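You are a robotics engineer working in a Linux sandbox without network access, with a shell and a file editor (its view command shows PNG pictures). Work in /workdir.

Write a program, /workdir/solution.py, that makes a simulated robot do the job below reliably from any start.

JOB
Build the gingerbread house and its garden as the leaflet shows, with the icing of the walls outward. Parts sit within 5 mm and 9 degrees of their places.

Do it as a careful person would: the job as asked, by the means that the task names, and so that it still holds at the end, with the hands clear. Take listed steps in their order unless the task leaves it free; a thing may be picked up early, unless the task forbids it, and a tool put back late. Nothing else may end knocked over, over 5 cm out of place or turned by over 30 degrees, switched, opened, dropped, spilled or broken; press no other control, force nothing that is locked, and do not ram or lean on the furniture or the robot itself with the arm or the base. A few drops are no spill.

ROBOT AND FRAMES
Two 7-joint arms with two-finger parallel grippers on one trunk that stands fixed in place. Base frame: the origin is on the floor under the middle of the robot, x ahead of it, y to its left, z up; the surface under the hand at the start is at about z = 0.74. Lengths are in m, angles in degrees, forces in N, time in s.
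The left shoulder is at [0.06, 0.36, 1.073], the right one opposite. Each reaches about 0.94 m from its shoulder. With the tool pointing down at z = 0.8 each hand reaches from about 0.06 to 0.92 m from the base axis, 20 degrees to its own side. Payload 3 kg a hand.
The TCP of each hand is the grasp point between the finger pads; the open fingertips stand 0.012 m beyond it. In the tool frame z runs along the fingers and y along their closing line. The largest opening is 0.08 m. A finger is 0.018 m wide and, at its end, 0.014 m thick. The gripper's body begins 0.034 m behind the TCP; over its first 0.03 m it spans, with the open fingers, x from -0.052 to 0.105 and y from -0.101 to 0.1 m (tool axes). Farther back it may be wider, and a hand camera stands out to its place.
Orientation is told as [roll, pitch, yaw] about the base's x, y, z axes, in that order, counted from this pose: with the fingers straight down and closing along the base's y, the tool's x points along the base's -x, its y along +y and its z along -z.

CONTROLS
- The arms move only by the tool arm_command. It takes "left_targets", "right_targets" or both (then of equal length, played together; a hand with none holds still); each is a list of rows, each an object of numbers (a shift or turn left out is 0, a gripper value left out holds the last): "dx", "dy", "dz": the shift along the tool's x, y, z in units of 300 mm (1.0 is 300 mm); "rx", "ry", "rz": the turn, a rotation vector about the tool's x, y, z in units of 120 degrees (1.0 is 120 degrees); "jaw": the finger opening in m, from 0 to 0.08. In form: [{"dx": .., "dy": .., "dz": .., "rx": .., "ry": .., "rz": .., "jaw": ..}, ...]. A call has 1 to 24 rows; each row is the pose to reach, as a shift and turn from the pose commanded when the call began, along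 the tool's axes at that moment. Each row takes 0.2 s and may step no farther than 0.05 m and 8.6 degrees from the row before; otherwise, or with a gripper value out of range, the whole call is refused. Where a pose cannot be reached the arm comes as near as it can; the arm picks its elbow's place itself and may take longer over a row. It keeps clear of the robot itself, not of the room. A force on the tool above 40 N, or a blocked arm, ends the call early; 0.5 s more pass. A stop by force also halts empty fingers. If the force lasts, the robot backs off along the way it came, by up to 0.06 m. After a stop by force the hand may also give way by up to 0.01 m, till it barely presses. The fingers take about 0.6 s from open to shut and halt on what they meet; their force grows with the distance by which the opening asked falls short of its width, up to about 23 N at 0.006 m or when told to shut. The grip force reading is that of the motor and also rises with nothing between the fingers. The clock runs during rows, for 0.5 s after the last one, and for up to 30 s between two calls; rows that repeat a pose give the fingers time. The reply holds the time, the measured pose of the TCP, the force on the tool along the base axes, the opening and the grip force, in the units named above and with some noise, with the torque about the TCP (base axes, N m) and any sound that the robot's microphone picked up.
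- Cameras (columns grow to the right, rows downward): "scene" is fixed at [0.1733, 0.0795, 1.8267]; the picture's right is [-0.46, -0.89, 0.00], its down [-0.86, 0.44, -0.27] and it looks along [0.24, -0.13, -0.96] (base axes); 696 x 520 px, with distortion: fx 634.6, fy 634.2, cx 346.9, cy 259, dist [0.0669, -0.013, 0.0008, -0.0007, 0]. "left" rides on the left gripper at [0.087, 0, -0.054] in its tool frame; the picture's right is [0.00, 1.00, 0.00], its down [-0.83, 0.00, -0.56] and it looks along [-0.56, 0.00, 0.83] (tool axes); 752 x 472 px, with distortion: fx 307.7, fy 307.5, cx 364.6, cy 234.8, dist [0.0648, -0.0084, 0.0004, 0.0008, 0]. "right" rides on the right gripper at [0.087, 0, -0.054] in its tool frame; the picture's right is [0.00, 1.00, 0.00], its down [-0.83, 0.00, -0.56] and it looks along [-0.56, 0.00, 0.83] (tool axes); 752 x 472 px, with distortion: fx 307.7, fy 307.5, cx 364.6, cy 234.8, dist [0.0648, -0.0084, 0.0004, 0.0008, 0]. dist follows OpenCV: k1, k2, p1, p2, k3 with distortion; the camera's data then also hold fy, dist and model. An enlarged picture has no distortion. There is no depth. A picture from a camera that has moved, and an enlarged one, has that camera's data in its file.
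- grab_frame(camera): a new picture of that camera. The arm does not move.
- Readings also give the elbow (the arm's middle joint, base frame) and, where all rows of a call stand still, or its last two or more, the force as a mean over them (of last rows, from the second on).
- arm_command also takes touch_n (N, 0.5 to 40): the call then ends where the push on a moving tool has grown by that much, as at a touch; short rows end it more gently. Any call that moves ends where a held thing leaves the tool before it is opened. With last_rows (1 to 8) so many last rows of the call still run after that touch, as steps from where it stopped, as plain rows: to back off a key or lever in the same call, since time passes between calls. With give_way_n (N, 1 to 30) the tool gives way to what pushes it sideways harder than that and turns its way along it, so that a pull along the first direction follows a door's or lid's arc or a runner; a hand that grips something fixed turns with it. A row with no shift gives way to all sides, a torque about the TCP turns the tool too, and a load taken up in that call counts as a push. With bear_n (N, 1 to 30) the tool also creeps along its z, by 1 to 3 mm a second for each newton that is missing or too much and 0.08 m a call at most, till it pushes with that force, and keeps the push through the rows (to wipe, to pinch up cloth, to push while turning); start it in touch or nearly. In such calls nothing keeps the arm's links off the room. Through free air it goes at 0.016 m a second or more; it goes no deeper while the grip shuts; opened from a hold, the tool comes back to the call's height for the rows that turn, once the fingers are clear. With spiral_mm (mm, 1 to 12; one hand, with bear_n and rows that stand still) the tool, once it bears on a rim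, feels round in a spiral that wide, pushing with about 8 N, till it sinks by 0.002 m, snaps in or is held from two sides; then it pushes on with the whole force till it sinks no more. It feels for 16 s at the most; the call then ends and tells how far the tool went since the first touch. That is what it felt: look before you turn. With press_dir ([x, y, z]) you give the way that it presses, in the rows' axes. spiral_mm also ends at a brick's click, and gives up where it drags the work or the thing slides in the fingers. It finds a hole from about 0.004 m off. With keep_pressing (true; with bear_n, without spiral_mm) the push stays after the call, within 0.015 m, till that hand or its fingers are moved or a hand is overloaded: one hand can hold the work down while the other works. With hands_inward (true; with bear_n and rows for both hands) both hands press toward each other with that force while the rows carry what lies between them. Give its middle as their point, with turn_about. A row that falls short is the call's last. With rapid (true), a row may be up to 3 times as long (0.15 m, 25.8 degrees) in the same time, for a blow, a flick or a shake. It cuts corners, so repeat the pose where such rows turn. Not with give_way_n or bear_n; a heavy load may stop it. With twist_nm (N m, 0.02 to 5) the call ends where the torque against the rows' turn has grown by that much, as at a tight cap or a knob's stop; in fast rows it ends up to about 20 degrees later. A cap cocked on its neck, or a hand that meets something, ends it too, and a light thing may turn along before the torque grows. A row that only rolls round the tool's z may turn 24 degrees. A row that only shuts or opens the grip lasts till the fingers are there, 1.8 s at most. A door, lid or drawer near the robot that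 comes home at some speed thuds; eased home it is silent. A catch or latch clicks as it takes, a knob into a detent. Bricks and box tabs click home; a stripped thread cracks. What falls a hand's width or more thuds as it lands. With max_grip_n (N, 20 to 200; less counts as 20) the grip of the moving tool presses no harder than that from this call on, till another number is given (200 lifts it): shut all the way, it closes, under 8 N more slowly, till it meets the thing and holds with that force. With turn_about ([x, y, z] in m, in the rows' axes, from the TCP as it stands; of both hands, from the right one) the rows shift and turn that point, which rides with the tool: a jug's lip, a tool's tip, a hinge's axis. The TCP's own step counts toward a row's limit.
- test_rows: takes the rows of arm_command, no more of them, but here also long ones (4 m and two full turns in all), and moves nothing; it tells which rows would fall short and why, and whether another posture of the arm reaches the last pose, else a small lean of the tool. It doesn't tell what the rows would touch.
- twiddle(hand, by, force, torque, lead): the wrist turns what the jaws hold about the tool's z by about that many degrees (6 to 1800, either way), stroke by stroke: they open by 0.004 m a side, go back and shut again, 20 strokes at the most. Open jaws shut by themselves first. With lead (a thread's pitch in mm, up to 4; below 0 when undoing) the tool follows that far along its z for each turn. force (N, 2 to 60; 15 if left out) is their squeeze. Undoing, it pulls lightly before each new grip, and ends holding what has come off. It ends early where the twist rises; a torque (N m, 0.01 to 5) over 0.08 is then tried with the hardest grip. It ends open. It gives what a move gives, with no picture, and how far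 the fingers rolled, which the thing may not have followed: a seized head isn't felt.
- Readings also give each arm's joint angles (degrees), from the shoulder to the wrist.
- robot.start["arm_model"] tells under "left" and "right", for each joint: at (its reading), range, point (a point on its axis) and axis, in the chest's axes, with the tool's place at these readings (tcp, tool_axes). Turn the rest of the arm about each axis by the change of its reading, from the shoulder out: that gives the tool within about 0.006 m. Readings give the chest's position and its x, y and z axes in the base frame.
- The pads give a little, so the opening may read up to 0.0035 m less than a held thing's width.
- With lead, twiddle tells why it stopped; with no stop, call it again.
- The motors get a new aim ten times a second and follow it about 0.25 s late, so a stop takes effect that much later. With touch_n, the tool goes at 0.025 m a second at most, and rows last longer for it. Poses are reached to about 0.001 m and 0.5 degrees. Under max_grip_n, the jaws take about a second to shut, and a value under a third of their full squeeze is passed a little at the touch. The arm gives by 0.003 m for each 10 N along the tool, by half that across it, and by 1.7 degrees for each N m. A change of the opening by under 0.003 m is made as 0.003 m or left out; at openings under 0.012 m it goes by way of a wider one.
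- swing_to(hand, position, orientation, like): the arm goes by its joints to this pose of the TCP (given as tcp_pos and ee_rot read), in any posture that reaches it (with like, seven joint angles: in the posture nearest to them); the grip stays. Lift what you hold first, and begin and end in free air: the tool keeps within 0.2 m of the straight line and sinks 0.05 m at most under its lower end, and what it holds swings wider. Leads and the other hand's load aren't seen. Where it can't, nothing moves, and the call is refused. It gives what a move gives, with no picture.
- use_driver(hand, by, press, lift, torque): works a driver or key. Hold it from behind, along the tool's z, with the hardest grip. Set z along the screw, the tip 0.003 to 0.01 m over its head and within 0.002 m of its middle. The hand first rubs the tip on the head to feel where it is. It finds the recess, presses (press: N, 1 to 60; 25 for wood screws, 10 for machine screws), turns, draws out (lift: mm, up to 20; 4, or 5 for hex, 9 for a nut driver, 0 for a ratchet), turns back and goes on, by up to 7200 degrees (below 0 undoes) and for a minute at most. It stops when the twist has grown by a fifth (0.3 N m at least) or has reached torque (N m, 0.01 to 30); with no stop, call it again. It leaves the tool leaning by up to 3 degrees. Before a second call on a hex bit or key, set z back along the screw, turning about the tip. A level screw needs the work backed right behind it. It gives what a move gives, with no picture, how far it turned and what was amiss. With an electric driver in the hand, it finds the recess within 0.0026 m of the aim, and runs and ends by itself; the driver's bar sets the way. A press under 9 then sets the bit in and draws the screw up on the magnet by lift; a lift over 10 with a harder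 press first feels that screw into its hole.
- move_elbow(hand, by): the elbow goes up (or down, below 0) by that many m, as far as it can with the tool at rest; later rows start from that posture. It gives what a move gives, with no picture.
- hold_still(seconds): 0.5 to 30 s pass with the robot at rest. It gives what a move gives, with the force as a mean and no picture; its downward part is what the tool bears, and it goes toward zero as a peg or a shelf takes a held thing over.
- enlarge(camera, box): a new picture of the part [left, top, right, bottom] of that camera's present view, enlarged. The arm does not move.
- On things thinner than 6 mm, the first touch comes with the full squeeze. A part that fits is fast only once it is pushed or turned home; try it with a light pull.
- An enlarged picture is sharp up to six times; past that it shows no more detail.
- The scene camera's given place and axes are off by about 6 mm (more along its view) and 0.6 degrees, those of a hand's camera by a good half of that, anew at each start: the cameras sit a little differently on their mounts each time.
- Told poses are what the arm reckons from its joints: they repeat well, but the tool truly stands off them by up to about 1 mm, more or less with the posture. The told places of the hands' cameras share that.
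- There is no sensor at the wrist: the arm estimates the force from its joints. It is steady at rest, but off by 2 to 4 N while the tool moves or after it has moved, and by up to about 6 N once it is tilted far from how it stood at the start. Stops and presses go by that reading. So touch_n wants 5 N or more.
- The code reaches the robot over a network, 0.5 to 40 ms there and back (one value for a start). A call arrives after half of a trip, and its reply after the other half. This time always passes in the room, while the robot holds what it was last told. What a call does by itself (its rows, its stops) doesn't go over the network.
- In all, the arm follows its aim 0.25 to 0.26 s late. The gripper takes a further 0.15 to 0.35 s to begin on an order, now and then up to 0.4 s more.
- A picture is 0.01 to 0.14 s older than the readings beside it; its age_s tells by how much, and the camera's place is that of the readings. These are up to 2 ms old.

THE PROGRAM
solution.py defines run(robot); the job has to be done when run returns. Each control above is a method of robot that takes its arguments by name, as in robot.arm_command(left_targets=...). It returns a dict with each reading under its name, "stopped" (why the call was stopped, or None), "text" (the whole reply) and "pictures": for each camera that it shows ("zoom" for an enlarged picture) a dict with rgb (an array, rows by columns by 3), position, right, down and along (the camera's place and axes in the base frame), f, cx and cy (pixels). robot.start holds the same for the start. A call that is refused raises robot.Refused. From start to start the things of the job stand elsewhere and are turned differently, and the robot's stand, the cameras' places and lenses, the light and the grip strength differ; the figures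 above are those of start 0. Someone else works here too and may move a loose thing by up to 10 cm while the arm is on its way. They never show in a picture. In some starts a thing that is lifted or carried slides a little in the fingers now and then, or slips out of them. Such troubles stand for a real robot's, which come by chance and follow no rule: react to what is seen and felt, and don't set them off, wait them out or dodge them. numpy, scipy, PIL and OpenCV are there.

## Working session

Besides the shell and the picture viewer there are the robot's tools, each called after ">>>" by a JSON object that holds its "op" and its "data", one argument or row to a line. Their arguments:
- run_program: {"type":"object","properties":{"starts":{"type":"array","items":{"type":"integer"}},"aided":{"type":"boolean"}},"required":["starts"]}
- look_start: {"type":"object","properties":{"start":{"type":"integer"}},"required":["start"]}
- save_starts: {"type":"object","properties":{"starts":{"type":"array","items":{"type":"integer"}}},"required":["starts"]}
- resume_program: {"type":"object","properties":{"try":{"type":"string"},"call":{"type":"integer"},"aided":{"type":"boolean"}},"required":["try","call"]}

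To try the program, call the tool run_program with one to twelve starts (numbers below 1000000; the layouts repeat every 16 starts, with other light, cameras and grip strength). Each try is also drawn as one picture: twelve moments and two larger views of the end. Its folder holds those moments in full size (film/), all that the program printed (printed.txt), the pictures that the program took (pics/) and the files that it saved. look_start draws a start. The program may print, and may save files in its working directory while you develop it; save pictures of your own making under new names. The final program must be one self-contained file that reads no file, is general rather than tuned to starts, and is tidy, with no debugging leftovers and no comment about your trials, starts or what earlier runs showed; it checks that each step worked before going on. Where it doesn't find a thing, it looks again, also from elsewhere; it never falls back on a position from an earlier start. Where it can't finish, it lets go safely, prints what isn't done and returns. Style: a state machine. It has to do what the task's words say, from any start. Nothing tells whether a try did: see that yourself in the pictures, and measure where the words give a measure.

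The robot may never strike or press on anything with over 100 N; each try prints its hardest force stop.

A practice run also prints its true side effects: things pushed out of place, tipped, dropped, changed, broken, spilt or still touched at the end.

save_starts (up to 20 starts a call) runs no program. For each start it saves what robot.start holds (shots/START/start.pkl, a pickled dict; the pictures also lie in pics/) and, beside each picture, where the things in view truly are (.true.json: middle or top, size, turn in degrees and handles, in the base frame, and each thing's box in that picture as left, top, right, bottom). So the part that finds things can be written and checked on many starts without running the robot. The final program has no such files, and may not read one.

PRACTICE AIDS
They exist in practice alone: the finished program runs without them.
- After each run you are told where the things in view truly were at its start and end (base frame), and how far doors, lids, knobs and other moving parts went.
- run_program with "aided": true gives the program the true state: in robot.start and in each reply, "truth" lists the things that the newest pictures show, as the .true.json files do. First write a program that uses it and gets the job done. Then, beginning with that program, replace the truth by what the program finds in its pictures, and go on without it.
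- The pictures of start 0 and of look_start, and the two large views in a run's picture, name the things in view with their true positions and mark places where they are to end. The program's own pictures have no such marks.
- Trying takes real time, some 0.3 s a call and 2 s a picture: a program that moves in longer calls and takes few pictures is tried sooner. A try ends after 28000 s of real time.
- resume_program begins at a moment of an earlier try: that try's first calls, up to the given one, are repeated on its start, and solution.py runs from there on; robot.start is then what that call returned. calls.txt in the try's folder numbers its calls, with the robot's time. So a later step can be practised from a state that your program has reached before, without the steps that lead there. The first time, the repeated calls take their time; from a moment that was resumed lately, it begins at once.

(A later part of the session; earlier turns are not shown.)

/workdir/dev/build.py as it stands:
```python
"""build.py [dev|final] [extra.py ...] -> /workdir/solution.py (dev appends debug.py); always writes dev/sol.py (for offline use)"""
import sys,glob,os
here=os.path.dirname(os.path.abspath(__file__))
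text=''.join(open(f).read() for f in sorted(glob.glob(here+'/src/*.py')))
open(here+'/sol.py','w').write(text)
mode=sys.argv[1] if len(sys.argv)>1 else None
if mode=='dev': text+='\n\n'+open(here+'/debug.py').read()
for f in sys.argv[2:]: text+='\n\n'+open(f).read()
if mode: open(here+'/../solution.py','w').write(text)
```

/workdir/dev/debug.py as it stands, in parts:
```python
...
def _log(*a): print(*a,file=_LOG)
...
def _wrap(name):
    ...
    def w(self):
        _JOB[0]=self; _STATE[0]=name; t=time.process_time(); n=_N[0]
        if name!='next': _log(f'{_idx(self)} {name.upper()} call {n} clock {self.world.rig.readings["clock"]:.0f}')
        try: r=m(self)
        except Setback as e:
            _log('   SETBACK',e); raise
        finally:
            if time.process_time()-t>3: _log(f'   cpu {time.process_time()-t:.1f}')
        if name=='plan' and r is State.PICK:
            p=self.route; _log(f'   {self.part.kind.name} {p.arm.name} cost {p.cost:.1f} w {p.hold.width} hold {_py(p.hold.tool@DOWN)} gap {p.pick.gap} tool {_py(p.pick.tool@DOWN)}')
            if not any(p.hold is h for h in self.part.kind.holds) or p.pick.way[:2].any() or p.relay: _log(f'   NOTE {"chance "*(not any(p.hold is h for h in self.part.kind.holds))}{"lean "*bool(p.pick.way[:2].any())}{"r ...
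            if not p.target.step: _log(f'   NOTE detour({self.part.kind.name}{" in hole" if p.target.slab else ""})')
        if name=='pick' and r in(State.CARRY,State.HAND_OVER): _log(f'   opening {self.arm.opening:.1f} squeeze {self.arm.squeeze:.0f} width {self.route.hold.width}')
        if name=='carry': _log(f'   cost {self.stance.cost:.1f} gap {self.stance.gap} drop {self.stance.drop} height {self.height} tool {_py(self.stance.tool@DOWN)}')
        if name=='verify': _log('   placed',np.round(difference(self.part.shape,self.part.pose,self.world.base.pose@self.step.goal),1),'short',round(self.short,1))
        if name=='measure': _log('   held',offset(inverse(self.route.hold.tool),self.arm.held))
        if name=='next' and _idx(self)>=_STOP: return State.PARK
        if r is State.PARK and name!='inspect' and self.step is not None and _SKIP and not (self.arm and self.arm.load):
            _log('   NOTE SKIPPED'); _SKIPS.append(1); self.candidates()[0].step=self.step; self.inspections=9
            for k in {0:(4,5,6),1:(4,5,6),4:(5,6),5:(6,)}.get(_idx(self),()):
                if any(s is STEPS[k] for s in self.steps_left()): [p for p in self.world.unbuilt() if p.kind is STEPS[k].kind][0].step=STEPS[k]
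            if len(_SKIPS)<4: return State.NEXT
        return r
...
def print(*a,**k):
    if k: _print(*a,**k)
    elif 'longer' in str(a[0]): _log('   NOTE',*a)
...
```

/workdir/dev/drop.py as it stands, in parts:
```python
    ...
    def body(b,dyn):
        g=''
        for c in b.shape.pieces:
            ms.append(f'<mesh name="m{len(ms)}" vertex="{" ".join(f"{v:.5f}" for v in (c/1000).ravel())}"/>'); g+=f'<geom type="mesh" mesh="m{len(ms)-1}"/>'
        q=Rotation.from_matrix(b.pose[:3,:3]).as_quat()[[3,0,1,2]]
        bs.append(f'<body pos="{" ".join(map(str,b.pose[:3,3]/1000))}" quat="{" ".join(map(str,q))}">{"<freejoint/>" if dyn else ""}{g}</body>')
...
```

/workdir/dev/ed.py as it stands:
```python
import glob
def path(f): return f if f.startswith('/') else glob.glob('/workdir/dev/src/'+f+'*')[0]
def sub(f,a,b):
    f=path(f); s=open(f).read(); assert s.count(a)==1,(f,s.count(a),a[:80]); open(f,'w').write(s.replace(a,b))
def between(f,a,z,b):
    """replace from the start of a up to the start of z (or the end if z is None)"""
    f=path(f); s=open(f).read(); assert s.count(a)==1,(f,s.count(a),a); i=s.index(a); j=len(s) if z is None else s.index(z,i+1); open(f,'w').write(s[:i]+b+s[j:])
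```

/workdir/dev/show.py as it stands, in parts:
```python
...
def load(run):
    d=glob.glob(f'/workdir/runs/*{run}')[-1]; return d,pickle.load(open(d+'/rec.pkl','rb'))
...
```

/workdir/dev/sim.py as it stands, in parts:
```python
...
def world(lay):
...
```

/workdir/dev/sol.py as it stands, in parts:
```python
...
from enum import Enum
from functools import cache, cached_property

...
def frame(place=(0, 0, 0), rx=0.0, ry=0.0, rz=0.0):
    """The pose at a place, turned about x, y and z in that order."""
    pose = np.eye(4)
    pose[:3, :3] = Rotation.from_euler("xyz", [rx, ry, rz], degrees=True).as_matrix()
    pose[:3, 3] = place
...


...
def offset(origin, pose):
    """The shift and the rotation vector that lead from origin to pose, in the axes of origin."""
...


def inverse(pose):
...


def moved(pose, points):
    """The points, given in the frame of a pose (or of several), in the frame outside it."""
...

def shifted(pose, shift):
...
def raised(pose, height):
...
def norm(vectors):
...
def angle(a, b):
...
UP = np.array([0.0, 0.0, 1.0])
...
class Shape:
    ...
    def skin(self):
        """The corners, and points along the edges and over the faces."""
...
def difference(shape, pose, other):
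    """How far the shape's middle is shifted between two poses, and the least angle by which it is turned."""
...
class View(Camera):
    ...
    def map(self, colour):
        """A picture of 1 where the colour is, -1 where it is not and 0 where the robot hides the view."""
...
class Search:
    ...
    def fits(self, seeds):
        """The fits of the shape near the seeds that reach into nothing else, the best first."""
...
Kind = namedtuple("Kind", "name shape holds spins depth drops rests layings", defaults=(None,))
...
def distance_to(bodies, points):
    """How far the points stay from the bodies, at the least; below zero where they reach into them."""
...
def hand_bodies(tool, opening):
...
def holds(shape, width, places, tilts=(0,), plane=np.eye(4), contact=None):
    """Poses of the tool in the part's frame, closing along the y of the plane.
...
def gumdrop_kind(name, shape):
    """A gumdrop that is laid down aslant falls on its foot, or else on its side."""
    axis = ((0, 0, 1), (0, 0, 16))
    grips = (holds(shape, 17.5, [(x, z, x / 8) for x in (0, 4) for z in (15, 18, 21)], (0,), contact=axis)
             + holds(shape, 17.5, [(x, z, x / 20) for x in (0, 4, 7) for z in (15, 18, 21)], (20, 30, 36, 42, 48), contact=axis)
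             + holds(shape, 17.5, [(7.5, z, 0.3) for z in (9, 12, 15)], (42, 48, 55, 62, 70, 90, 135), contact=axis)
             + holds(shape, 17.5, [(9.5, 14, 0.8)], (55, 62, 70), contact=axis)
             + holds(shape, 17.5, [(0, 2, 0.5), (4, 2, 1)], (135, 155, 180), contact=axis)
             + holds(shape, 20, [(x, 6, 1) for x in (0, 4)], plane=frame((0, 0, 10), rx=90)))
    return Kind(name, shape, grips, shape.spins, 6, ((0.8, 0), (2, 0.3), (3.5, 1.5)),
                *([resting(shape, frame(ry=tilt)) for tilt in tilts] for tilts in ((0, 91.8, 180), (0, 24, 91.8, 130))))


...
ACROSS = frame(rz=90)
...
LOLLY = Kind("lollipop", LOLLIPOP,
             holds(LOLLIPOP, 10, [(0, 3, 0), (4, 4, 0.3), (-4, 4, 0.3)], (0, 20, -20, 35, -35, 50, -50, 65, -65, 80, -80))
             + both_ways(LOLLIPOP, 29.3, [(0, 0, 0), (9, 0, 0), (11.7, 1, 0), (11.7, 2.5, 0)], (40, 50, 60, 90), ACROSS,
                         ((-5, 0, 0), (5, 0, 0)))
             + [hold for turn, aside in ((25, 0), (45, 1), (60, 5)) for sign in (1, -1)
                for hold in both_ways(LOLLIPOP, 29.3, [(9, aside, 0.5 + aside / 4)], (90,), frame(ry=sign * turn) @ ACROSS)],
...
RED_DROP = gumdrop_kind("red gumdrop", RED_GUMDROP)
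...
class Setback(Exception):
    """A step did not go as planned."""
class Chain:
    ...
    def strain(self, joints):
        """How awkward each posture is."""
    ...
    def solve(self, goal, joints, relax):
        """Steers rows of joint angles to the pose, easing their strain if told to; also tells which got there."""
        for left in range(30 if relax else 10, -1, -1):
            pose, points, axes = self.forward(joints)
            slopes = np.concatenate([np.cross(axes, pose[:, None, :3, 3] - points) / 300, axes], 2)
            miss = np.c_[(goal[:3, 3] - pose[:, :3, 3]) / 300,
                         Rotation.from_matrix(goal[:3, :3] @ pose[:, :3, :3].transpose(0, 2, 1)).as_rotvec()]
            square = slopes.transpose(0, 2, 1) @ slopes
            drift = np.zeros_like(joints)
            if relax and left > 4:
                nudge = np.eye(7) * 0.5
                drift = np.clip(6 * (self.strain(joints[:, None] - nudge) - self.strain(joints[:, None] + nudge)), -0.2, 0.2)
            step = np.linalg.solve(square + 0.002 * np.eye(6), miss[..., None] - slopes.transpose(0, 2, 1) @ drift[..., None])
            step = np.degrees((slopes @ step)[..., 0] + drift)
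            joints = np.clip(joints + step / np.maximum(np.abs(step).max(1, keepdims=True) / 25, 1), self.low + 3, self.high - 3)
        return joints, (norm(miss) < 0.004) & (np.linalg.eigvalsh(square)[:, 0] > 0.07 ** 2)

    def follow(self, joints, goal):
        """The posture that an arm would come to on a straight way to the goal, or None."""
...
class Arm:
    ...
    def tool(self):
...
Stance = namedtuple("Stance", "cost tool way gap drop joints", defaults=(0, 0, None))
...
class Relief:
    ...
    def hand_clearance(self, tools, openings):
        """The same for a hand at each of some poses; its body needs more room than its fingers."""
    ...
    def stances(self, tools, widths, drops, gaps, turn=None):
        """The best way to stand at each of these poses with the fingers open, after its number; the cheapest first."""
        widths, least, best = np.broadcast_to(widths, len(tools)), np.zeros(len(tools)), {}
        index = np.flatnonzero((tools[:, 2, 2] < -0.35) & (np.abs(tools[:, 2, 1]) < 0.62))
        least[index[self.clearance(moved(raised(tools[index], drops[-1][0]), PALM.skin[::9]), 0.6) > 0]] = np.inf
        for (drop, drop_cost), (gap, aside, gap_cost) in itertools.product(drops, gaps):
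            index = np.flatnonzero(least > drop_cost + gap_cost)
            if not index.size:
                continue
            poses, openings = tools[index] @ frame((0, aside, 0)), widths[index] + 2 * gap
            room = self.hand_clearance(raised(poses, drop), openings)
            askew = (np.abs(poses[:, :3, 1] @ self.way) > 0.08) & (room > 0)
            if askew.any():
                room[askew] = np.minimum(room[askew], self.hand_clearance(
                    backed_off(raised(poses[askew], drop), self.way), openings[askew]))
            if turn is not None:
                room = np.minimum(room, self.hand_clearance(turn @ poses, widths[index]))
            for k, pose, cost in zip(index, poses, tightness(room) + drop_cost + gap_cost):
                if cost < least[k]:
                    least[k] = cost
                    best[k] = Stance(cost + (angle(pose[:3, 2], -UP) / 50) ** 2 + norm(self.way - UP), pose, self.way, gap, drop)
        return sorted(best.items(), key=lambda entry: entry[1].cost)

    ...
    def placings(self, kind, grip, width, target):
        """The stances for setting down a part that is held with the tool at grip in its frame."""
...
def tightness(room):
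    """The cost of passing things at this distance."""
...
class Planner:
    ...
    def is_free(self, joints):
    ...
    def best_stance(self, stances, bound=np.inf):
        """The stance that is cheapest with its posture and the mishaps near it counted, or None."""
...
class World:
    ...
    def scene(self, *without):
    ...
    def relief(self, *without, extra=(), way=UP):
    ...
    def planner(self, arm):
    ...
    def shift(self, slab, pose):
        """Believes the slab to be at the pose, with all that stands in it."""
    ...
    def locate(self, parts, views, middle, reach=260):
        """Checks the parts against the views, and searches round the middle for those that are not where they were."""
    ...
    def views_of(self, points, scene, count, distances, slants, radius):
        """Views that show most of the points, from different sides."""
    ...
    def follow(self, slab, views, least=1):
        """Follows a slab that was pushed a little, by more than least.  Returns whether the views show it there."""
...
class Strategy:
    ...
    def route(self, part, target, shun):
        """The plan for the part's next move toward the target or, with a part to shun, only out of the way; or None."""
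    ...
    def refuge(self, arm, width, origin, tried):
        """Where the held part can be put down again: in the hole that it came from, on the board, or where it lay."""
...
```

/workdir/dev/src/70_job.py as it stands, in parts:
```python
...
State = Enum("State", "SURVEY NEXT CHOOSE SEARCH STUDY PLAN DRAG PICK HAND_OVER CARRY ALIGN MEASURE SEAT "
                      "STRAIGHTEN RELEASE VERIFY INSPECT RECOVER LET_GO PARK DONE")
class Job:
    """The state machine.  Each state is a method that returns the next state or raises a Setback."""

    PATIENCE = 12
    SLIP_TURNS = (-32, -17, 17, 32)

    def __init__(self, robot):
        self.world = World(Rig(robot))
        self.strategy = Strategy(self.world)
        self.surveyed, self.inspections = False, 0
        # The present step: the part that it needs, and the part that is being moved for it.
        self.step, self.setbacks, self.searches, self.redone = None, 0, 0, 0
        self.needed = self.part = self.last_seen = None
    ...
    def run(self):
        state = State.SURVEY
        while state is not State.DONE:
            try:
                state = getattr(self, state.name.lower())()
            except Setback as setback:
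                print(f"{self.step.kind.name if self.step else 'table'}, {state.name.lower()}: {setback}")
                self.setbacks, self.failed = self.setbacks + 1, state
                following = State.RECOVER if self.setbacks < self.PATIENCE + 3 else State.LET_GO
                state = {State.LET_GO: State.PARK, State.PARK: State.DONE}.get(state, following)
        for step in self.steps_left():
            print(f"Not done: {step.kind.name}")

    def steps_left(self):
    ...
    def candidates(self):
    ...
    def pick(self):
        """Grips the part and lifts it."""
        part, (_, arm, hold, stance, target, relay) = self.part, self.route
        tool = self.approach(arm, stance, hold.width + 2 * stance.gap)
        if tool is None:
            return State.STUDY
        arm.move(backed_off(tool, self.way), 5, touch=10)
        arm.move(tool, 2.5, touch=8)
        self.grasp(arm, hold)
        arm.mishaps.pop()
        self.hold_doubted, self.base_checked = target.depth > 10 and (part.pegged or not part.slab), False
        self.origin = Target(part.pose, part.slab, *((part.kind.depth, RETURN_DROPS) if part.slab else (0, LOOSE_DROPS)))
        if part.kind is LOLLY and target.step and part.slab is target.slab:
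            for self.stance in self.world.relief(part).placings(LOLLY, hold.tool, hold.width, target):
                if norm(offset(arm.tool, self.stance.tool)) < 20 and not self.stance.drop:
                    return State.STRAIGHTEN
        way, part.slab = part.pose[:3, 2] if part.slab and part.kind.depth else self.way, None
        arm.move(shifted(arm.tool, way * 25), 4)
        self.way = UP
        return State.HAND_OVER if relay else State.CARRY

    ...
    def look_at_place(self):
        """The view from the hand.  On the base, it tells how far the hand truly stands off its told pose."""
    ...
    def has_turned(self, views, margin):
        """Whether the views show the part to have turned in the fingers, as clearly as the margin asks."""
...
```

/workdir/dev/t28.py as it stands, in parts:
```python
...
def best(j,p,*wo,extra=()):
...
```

```bash
cd /workdir/dev; grep -n '.\{125,\}' src/*.py | cut -c1-200
```

```text
src/35_search.py:23:        self.rests = np.array([frame(rz=yaw) @ rest for rest in kind.rests for yaw in range(0, 360, 10)]) @ inverse(self.anchor)
src/35_search.py:80:            if len(kept) < count and all(norm(np.divide(difference(self.shape, pose, poses[j]), (12, turn))) > 1 for j in kept):
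src/40_parts.py:85:             + holds(shape, 17.5, [(x, z, x / 20) for x in (0, 4, 7) for z in (15, 18, 21)], (20, 30, 36, 42, 48), contact=axis)
src/40_parts.py:126:                  holds(CANE, 9.8, [(4, 48, 0), (8, 54, 0.1), (12, 55, 0.3), (17, 54, 0.5), (12, 60, 0.9)], (0, 15, -15, 30, -30))
src/40_parts.py:136:                for hold in both_ways(LOLLIPOP, 29.3, [(9, aside, 0.5 + aside / 4)], (90,), frame(ry=sign * turn) @ ACROSS)],
src/50_arm.py:53:                drift = np.clip(6 * (self.strain(joints[:, None] - nudge) - self.strain(joints[:, None] + nudge)), -0.2, 0.2)
src/50_arm.py:54:            step = np.linalg.solve(square + 0.002 * np.eye(6), miss[..., None] - slopes.transpose(0, 2, 1) @ drift[..., None])
src/50_arm.py:56:            joints = np.clip(joints + step / np.maximum(np.abs(step).max(1, keepdims=True) / 25, 1), self.low + 3, self.high - 3)
src/60_plan.py:43:                height = cv2.dilate(height, cv2.getStructuringElement(cv2.MORPH_RECT if grown % 2 == 0 else cv2.MORPH_CROSS, (3, 3)))
src/60_plan.py:91:                    best[k] = Stance(cost + (angle(pose[:3, 2], -UP) / 50) ** 2 + norm(self.way - UP), pose, self.way, gap, drop)
src/60_plan.py:156:    WAYPOINTS = ((430, 330, 1130, 0), (350, 540, 1120, 20), (480, 150, 1120, -45), (480, 300, 1080, 80), (420, 300, 1100, -100))
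src/60_plan.py:165:        return np.vstack([moved(body.pose, body.shape.skin[::2]) for body in hand_bodies(np.eye(4), self.arm.opening) + load])
src/60_plan.py:213:                if self.is_free(joints) and all(self.is_free(self.chain.follow(joints, raised(tool, lift))) for lift in (45, 90, 130)):
src/65_world.py:174:        self.locate([part], self.views_of(points, self.scene(), 3, (230, 290), (12, 30, 48), radius + 60), spot, radius + 30)
src/65_world.py:180:        places = [(slab, slab.pose @ home) for slab, kit in kits for owner, home in kit if owner is kind and home is not None]
src/65_world.py:500:                poses = np.array([shifted(pose, path[0] + side / 8 * np.cross(UP, path[0])) @ frame(rz=turn) for side, turn in sways])
src/65_world.py:502:                if not fits.size or middle[0] + shift[0] < front or norm((pose := poses[fits[0]])[:3, 3] - middle - shift) > 14:
src/65_world.py:534:                    least = np.min([room, *(relief.hand_clearance(shifted(tools, 5 * push + shift), 0) for shift in path)], 0)
src/70_job.py:72:        if len(parts) < sum(step.kind is self.step.kind for step in self.steps_left()) and not (parts and self.searches > 3):
src/70_job.py:234:        if distance_to(hand_bodies(giver.tool, giver.opening), hand) < 1.5 or angle(tool[:3, 2], onward.pick.tool[:3, 2]) > 40:
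src/70_job.py:271:        self.stance = planner.best_stance(planner.relief.placings(part.kind, inverse(arm.held), self.route.hold.width, target))
src/70_job.py:323:        """Finds in the views how the held part sits in the fingers; it may have slid down, or turned by one of the turns."""
src/70_job.py:327:        guesses = [(0, slid(part.kind, part.pose, views, scene)), (0.06, raised(part.pose, -7)), (0.1, raised(part.pose, -14))]
src/70_job.py:330:        fits = [(fit(Body(part.shape, pose), views, scene, spread, (6, 4, 2.5, 1.5), tool), doubt) for doubt, pose in guesses]
src/70_job.py:339:        if (self.has_turned([self.look_at_place()], 0.2 if self.measures else 0.08) or self.hold_doubted) and self.measures < 2:
src/70_job.py:484:                self.origin = self.strategy.refuge(arm, self.route.hold.width, self.origin, self.route.target is self.origin)
```

```bash
cd /workdir/dev; cat > e.py <<'EOF'
from ed import *
sub('35','''        self.rests = np.array([frame(rz=yaw) @ rest for rest in kind.rests for yaw in range(0, 360, 10)]) @ inverse(self.anchor)
''','''        rests = [frame(rz=yaw) @ rest for rest in kind.rests for yaw in range(0, 360, 10)]
        self.rests = np.array(rests) @ inverse(self.anchor)
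''')
sub('35','''            if len(kept) < count and all(norm(np.divide(difference(self.shape, pose, poses[j]), (12, turn))) > 1 for j in kept):
''','''            gaps = (norm(np.divide(difference(self.shape, pose, poses[j]), (12, turn))) for j in kept)
            if len(kept) < count and all(gap > 1 for gap in gaps):
''')
between('40','''    axis = ((0, 0, 1), (0, 0, 16))''','''    return Kind(name, shape, grips, shape.spins, 6''','''    across = partial(holds, shape, 17.5, contact=((0, 0, 1), (0, 0, 16)))
    grips = (across([(x, z, x / 8) for x in (0, 4) for z in (15, 18, 21)], (0,))
             + across([(x, z, x / 20) for x in (0, 4, 7) for z in (15, 18, 21)], (20, 30, 36, 42, 48))
             + across([(7.5, z, 0.3) for z in (9, 12, 15)], (42, 48, 55, 62, 70, 90, 135))
             + across([(9.5, 14, 0.8)], (55, 62, 70))
             + across([(0, 2, 0.5), (4, 2, 1)], (135, 155, 180))
             + holds(shape, 20, [(x, 6, 1) for x in (0, 4)], plane=frame((0, 0, 10), rx=90)))
''')
sub('10','import cache, cached_property','import cache, cached_property, partial')
sub('40','''(12, 60, 0.9)], (0, 15, -15, 30, -30))''','''(12, 60, 0.9)],
                        (0, 15, -15, 30, -30))''')
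sub('40','''0.5 + aside / 4)], (90,), frame(ry=sign * turn) @ ACROSS)],''','''0.5 + aside / 4)], (90,),
                                      frame(ry=sign * turn) @ ACROSS)],''')
between('50','''                nudge = np.eye(7) * 0.5''','''        return joints, (norm(miss)''','''                below, above = (self.strain(joints[:, None] + nudge * np.eye(7)) for nudge in (-0.5, 0.5))
                drift = np.clip(6 * (below - above), -0.2, 0.2)
            rest = miss[..., None] - slopes.transpose(0, 2, 1) @ drift[..., None]
            step = np.degrees((slopes @ np.linalg.solve(square + 0.002 * np.eye(6), rest))[..., 0] + drift)
            step /= np.maximum(np.abs(step).max(1, keepdims=True) / 25, 1)
            joints = np.clip(joints + step, self.low + 3, self.high - 3)
''')
sub('60','''                height = cv2.dilate(height, cv2.getStructuringElement(cv2.MORPH_RECT if grown % 2 == 0 else cv2.MORPH_CROSS, (3, 3)))
''','''                brush = cv2.getStructuringElement(cv2.MORPH_CROSS if grown % 2 else cv2.MORPH_RECT, (3, 3))
                height = cv2.dilate(height, brush)
''')
sub('60','''                    least[k] = cost
                    best[k] = Stance(cost + (angle(pose[:3, 2], -UP) / 50) ** 2 + norm(self.way - UP), pose, self.way, gap, drop)
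''','''                    slant = (angle(pose[:3, 2], -UP) / 50) ** 2 + norm(self.way - UP)
                    least[k], best[k] = cost, Stance(cost + slant, pose, self.way, gap, drop)
''')
sub('60','''(480, 150, 1120, -45), (480, 300''','''(480, 150, 1120, -45),
                 (480, 300''')
sub('60','''        return np.vstack([moved(body.pose, body.shape.skin[::2]) for body in hand_bodies(np.eye(4), self.arm.opening) + load])
''','''        bodies = hand_bodies(np.eye(4), self.arm.opening) + load
        return np.vstack([moved(body.pose, body.shape.skin[::2]) for body in bodies])
''')
sub('60','''                if self.is_free(joints) and all(self.is_free(self.chain.follow(joints, raised(tool, lift))) for lift in (45, 90, 130)):
''','''                higher = (self.chain.follow(joints, raised(tool, lift)) for lift in (45, 90, 130))
                if self.is_free(joints) and all(map(self.is_free, higher)):
''')
sub('65','''        self.locate([part], self.views_of(points, self.scene(), 3, (230, 290), (12, 30, 48), radius + 60), spot, radius + 30)
''','''        views = self.views_of(points, self.scene(), 3, (230, 290), (12, 30, 48), radius + 60)
        self.locate([part], views, spot, radius + 30)
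''')
sub('65','''for slab, kit in kits for owner, home in kit if owner''','''for slab, kit in kits for owner, home in kit
                  if owner''')
sub('65','''@ frame(rz=turn) for side, turn in sways])''','''@ frame(rz=turn)
                                  for side, turn in sways])''')
sub('65','''                if not fits.size or middle[0] + shift[0] < front or norm((pose := poses[fits[0]])[:3, 3] - middle - shift) > 14:
                    break
''','''                if not fits.size or middle[0] + shift[0] < front or norm(poses[fits[0], :3, 3] - middle - shift) > 14:
                    break
                pose = poses[fits[0]]
''')
sub('65','''                    least = np.min([room, *(relief.hand_clearance(shifted(tools, 5 * push + shift), 0) for shift in path)], 0)
                    totals = costs + tightness(least) - gain
''','''                    rooms = [relief.hand_clearance(shifted(tools, 5 * push + shift), 0) for shift in path]
                    totals = costs + tightness(np.min([room, *rooms], 0)) - gain
''')
sub('70','''        if len(parts) < sum(step.kind is self.step.kind for step in self.steps_left()) and not (parts and self.searches > 3):
''','''        if len(parts) < len(self.candidates()) and not (parts and self.searches > 3):
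''')
sub('70','''        if distance_to(hand_bodies(giver.tool, giver.opening), hand) < 1.5 or angle(tool[:3, 2], onward.pick.tool[:3, 2]) > 40:
''','''        room = distance_to(hand_bodies(giver.tool, giver.opening), hand)
        if room < 1.5 or angle(tool[:3, 2], onward.pick.tool[:3, 2]) > 40:
''')
sub('70','''        self.stance = planner.best_stance(planner.relief.placings(part.kind, inverse(arm.held), self.route.hold.width, target))
''','''        placings = planner.relief.placings(part.kind, inverse(arm.held), self.route.hold.width, target)
        self.stance = planner.best_stance(placings)
''')
sub('70','''"""Finds in the views how the held part sits in the fingers; it may have slid down, or turned by one of the turns."""''','''"""Finds in the views how the held part sits in the fingers; it may have slid, or made one of the turns."""''')
sub('70','''(0.06, raised(part.pose, -7)), (0.1, raised(part.pose, -14))]''','''(0.06, raised(part.pose, -7)),
                   (0.1, raised(part.pose, -14))]''')
sub('70','''tool), doubt) for doubt, pose in guesses]''','''tool), doubt)
                for doubt, pose in guesses]''')
sub('70','''        if (self.has_turned([self.look_at_place()], 0.2 if self.measures else 0.08) or self.hold_doubted) and self.measures < 2:
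''','''        turned_away = self.has_turned([self.look_at_place()], 0.2 if self.measures else 0.08)
        if (turned_away or self.hold_doubted) and self.measures < 2:
''')
sub('70','''                self.origin = self.strategy.refuge(arm, self.route.hold.width, self.origin, self.route.target is self.origin)
''','''                tried = self.route.target is self.origin
                self.origin = self.strategy.refuge(arm, self.route.hold.width, self.origin, tried)
''')
sub('70','''            except Setback as setback:
''','''            except Exception as setback:
''')
sub('70','''"""The state machine.  Each state is a method that returns the next state or raises a Setback."""''','''"""The state machine.  Each state is a method that returns the next state or raises a Setback.

    Any other error counts as a setback too, so that the job never ends with a part left in the hand.
    """''')
sub('70','''            for self.stance in self.world.relief(part).placings(LOLLY, hold.tool, hold.width, target):
                if norm(offset(arm.tool, self.stance.tool)) < 20 and not self.stance.drop:
                    return State.STRAIGHTEN
''','''            for upright in self.world.relief(part).placings(LOLLY, hold.tool, hold.width, target):
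                if norm(offset(arm.tool, upright.tool)) < 20 and not upright.drop:
                    self.stance = upright
                    return State.STRAIGHTEN
''')
sub('70','''        """Grips the part and lifts it."""''','''        """Grips the part and lifts it, unless it only needs to be righted."""''')
sub('/workdir/dev/debug.py','''            _log('   SETBACK',e); raise
''','''            _log('   SETBACK',e); raise
        except Exception:
            _log('   NOTE CRASH',traceback.format_exc()); raise
''')
EOF
python e.py; python build.py final; grep -c '.\{125,\}' src/*.py; python - <<'EOF'
import sol,numpy as np,importlib.util,sys
sp=importlib.util.spec_from_loader('old',None); old=importlib.util.module_from_spec(sp)
import glob; exec(''.join(open(f).read() for f in sorted(glob.glob('src_bak14/*.py'))),old.__dict__)
print(len(old.RED_DROP.holds),len(sol.RED_DROP.holds),all(np.allclose(a.tool,b.tool) and a.cost==b.cost for a,b in zip(old.RED_DROP.holds,sol.RED_DROP.holds)))
import pickle; st=pickle.load(open('/workdir/shots/0/start.pkl','rb'))
class R: start=st
for m in (old,sol):
    j=m.Job(R()); c=j.world.arms[0].chain; q,ok=c.solve(m.frame((500,100,850),rz=30)@m.DOWN,c.SEEDS,True); print(q[0].round(3),ok.sum(),q.sum().round(4))
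EOF
sed -n '/def choose/,/def search/p' src/70_job.py
```

```text
src/10_geometry.py:0
src/20_shapes.py:0
src/30_vision.py:0
src/35_search.py:0
src/40_parts.py:0
src/50_arm.py:0
src/60_plan.py:0
src/65_world.py:0
src/70_job.py:0
166 166 True
[ -47.612   69.803   80.883  128.718  -79.299   70.566 -206.   ] 11 3231.7077
[ -47.612   69.803   80.883  128.718  -79.299   70.566 -206.   ] 11 3231.7077
    def choose(self):
        """Of the parts that would do for the step, takes the easiest; but first one that is a hindrance."""
        parts = [part for part in self.candidates() if part.pose is not None]
        if self.setbacks >= self.PATIENCE:
            return State.PARK
        if len(parts) < len(self.candidates()) and not (parts and self.searches > 3):
            return State.SEARCH
        goal = self.strategy.goal(self.step)

        def effort(part):
            if norm(part.pose[:3, 3] - goal.pose[:3, 3]) < 45:
                return 0
            plan = self.strategy.direct(part, goal)
            return plan.cost if plan else 99 + part.detours // 3 - part.centre[2] / 100 - part.pose[2, 2]

        self.needed = min(parts, key=effort) if len(parts) > 1 else parts[0]
        self.part = self.strategy.hindrance(self.step, self.needed) or self.needed
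        return State.PLAN if self.part.slab is self.world.rack else State.STUDY

    def search(self):
```

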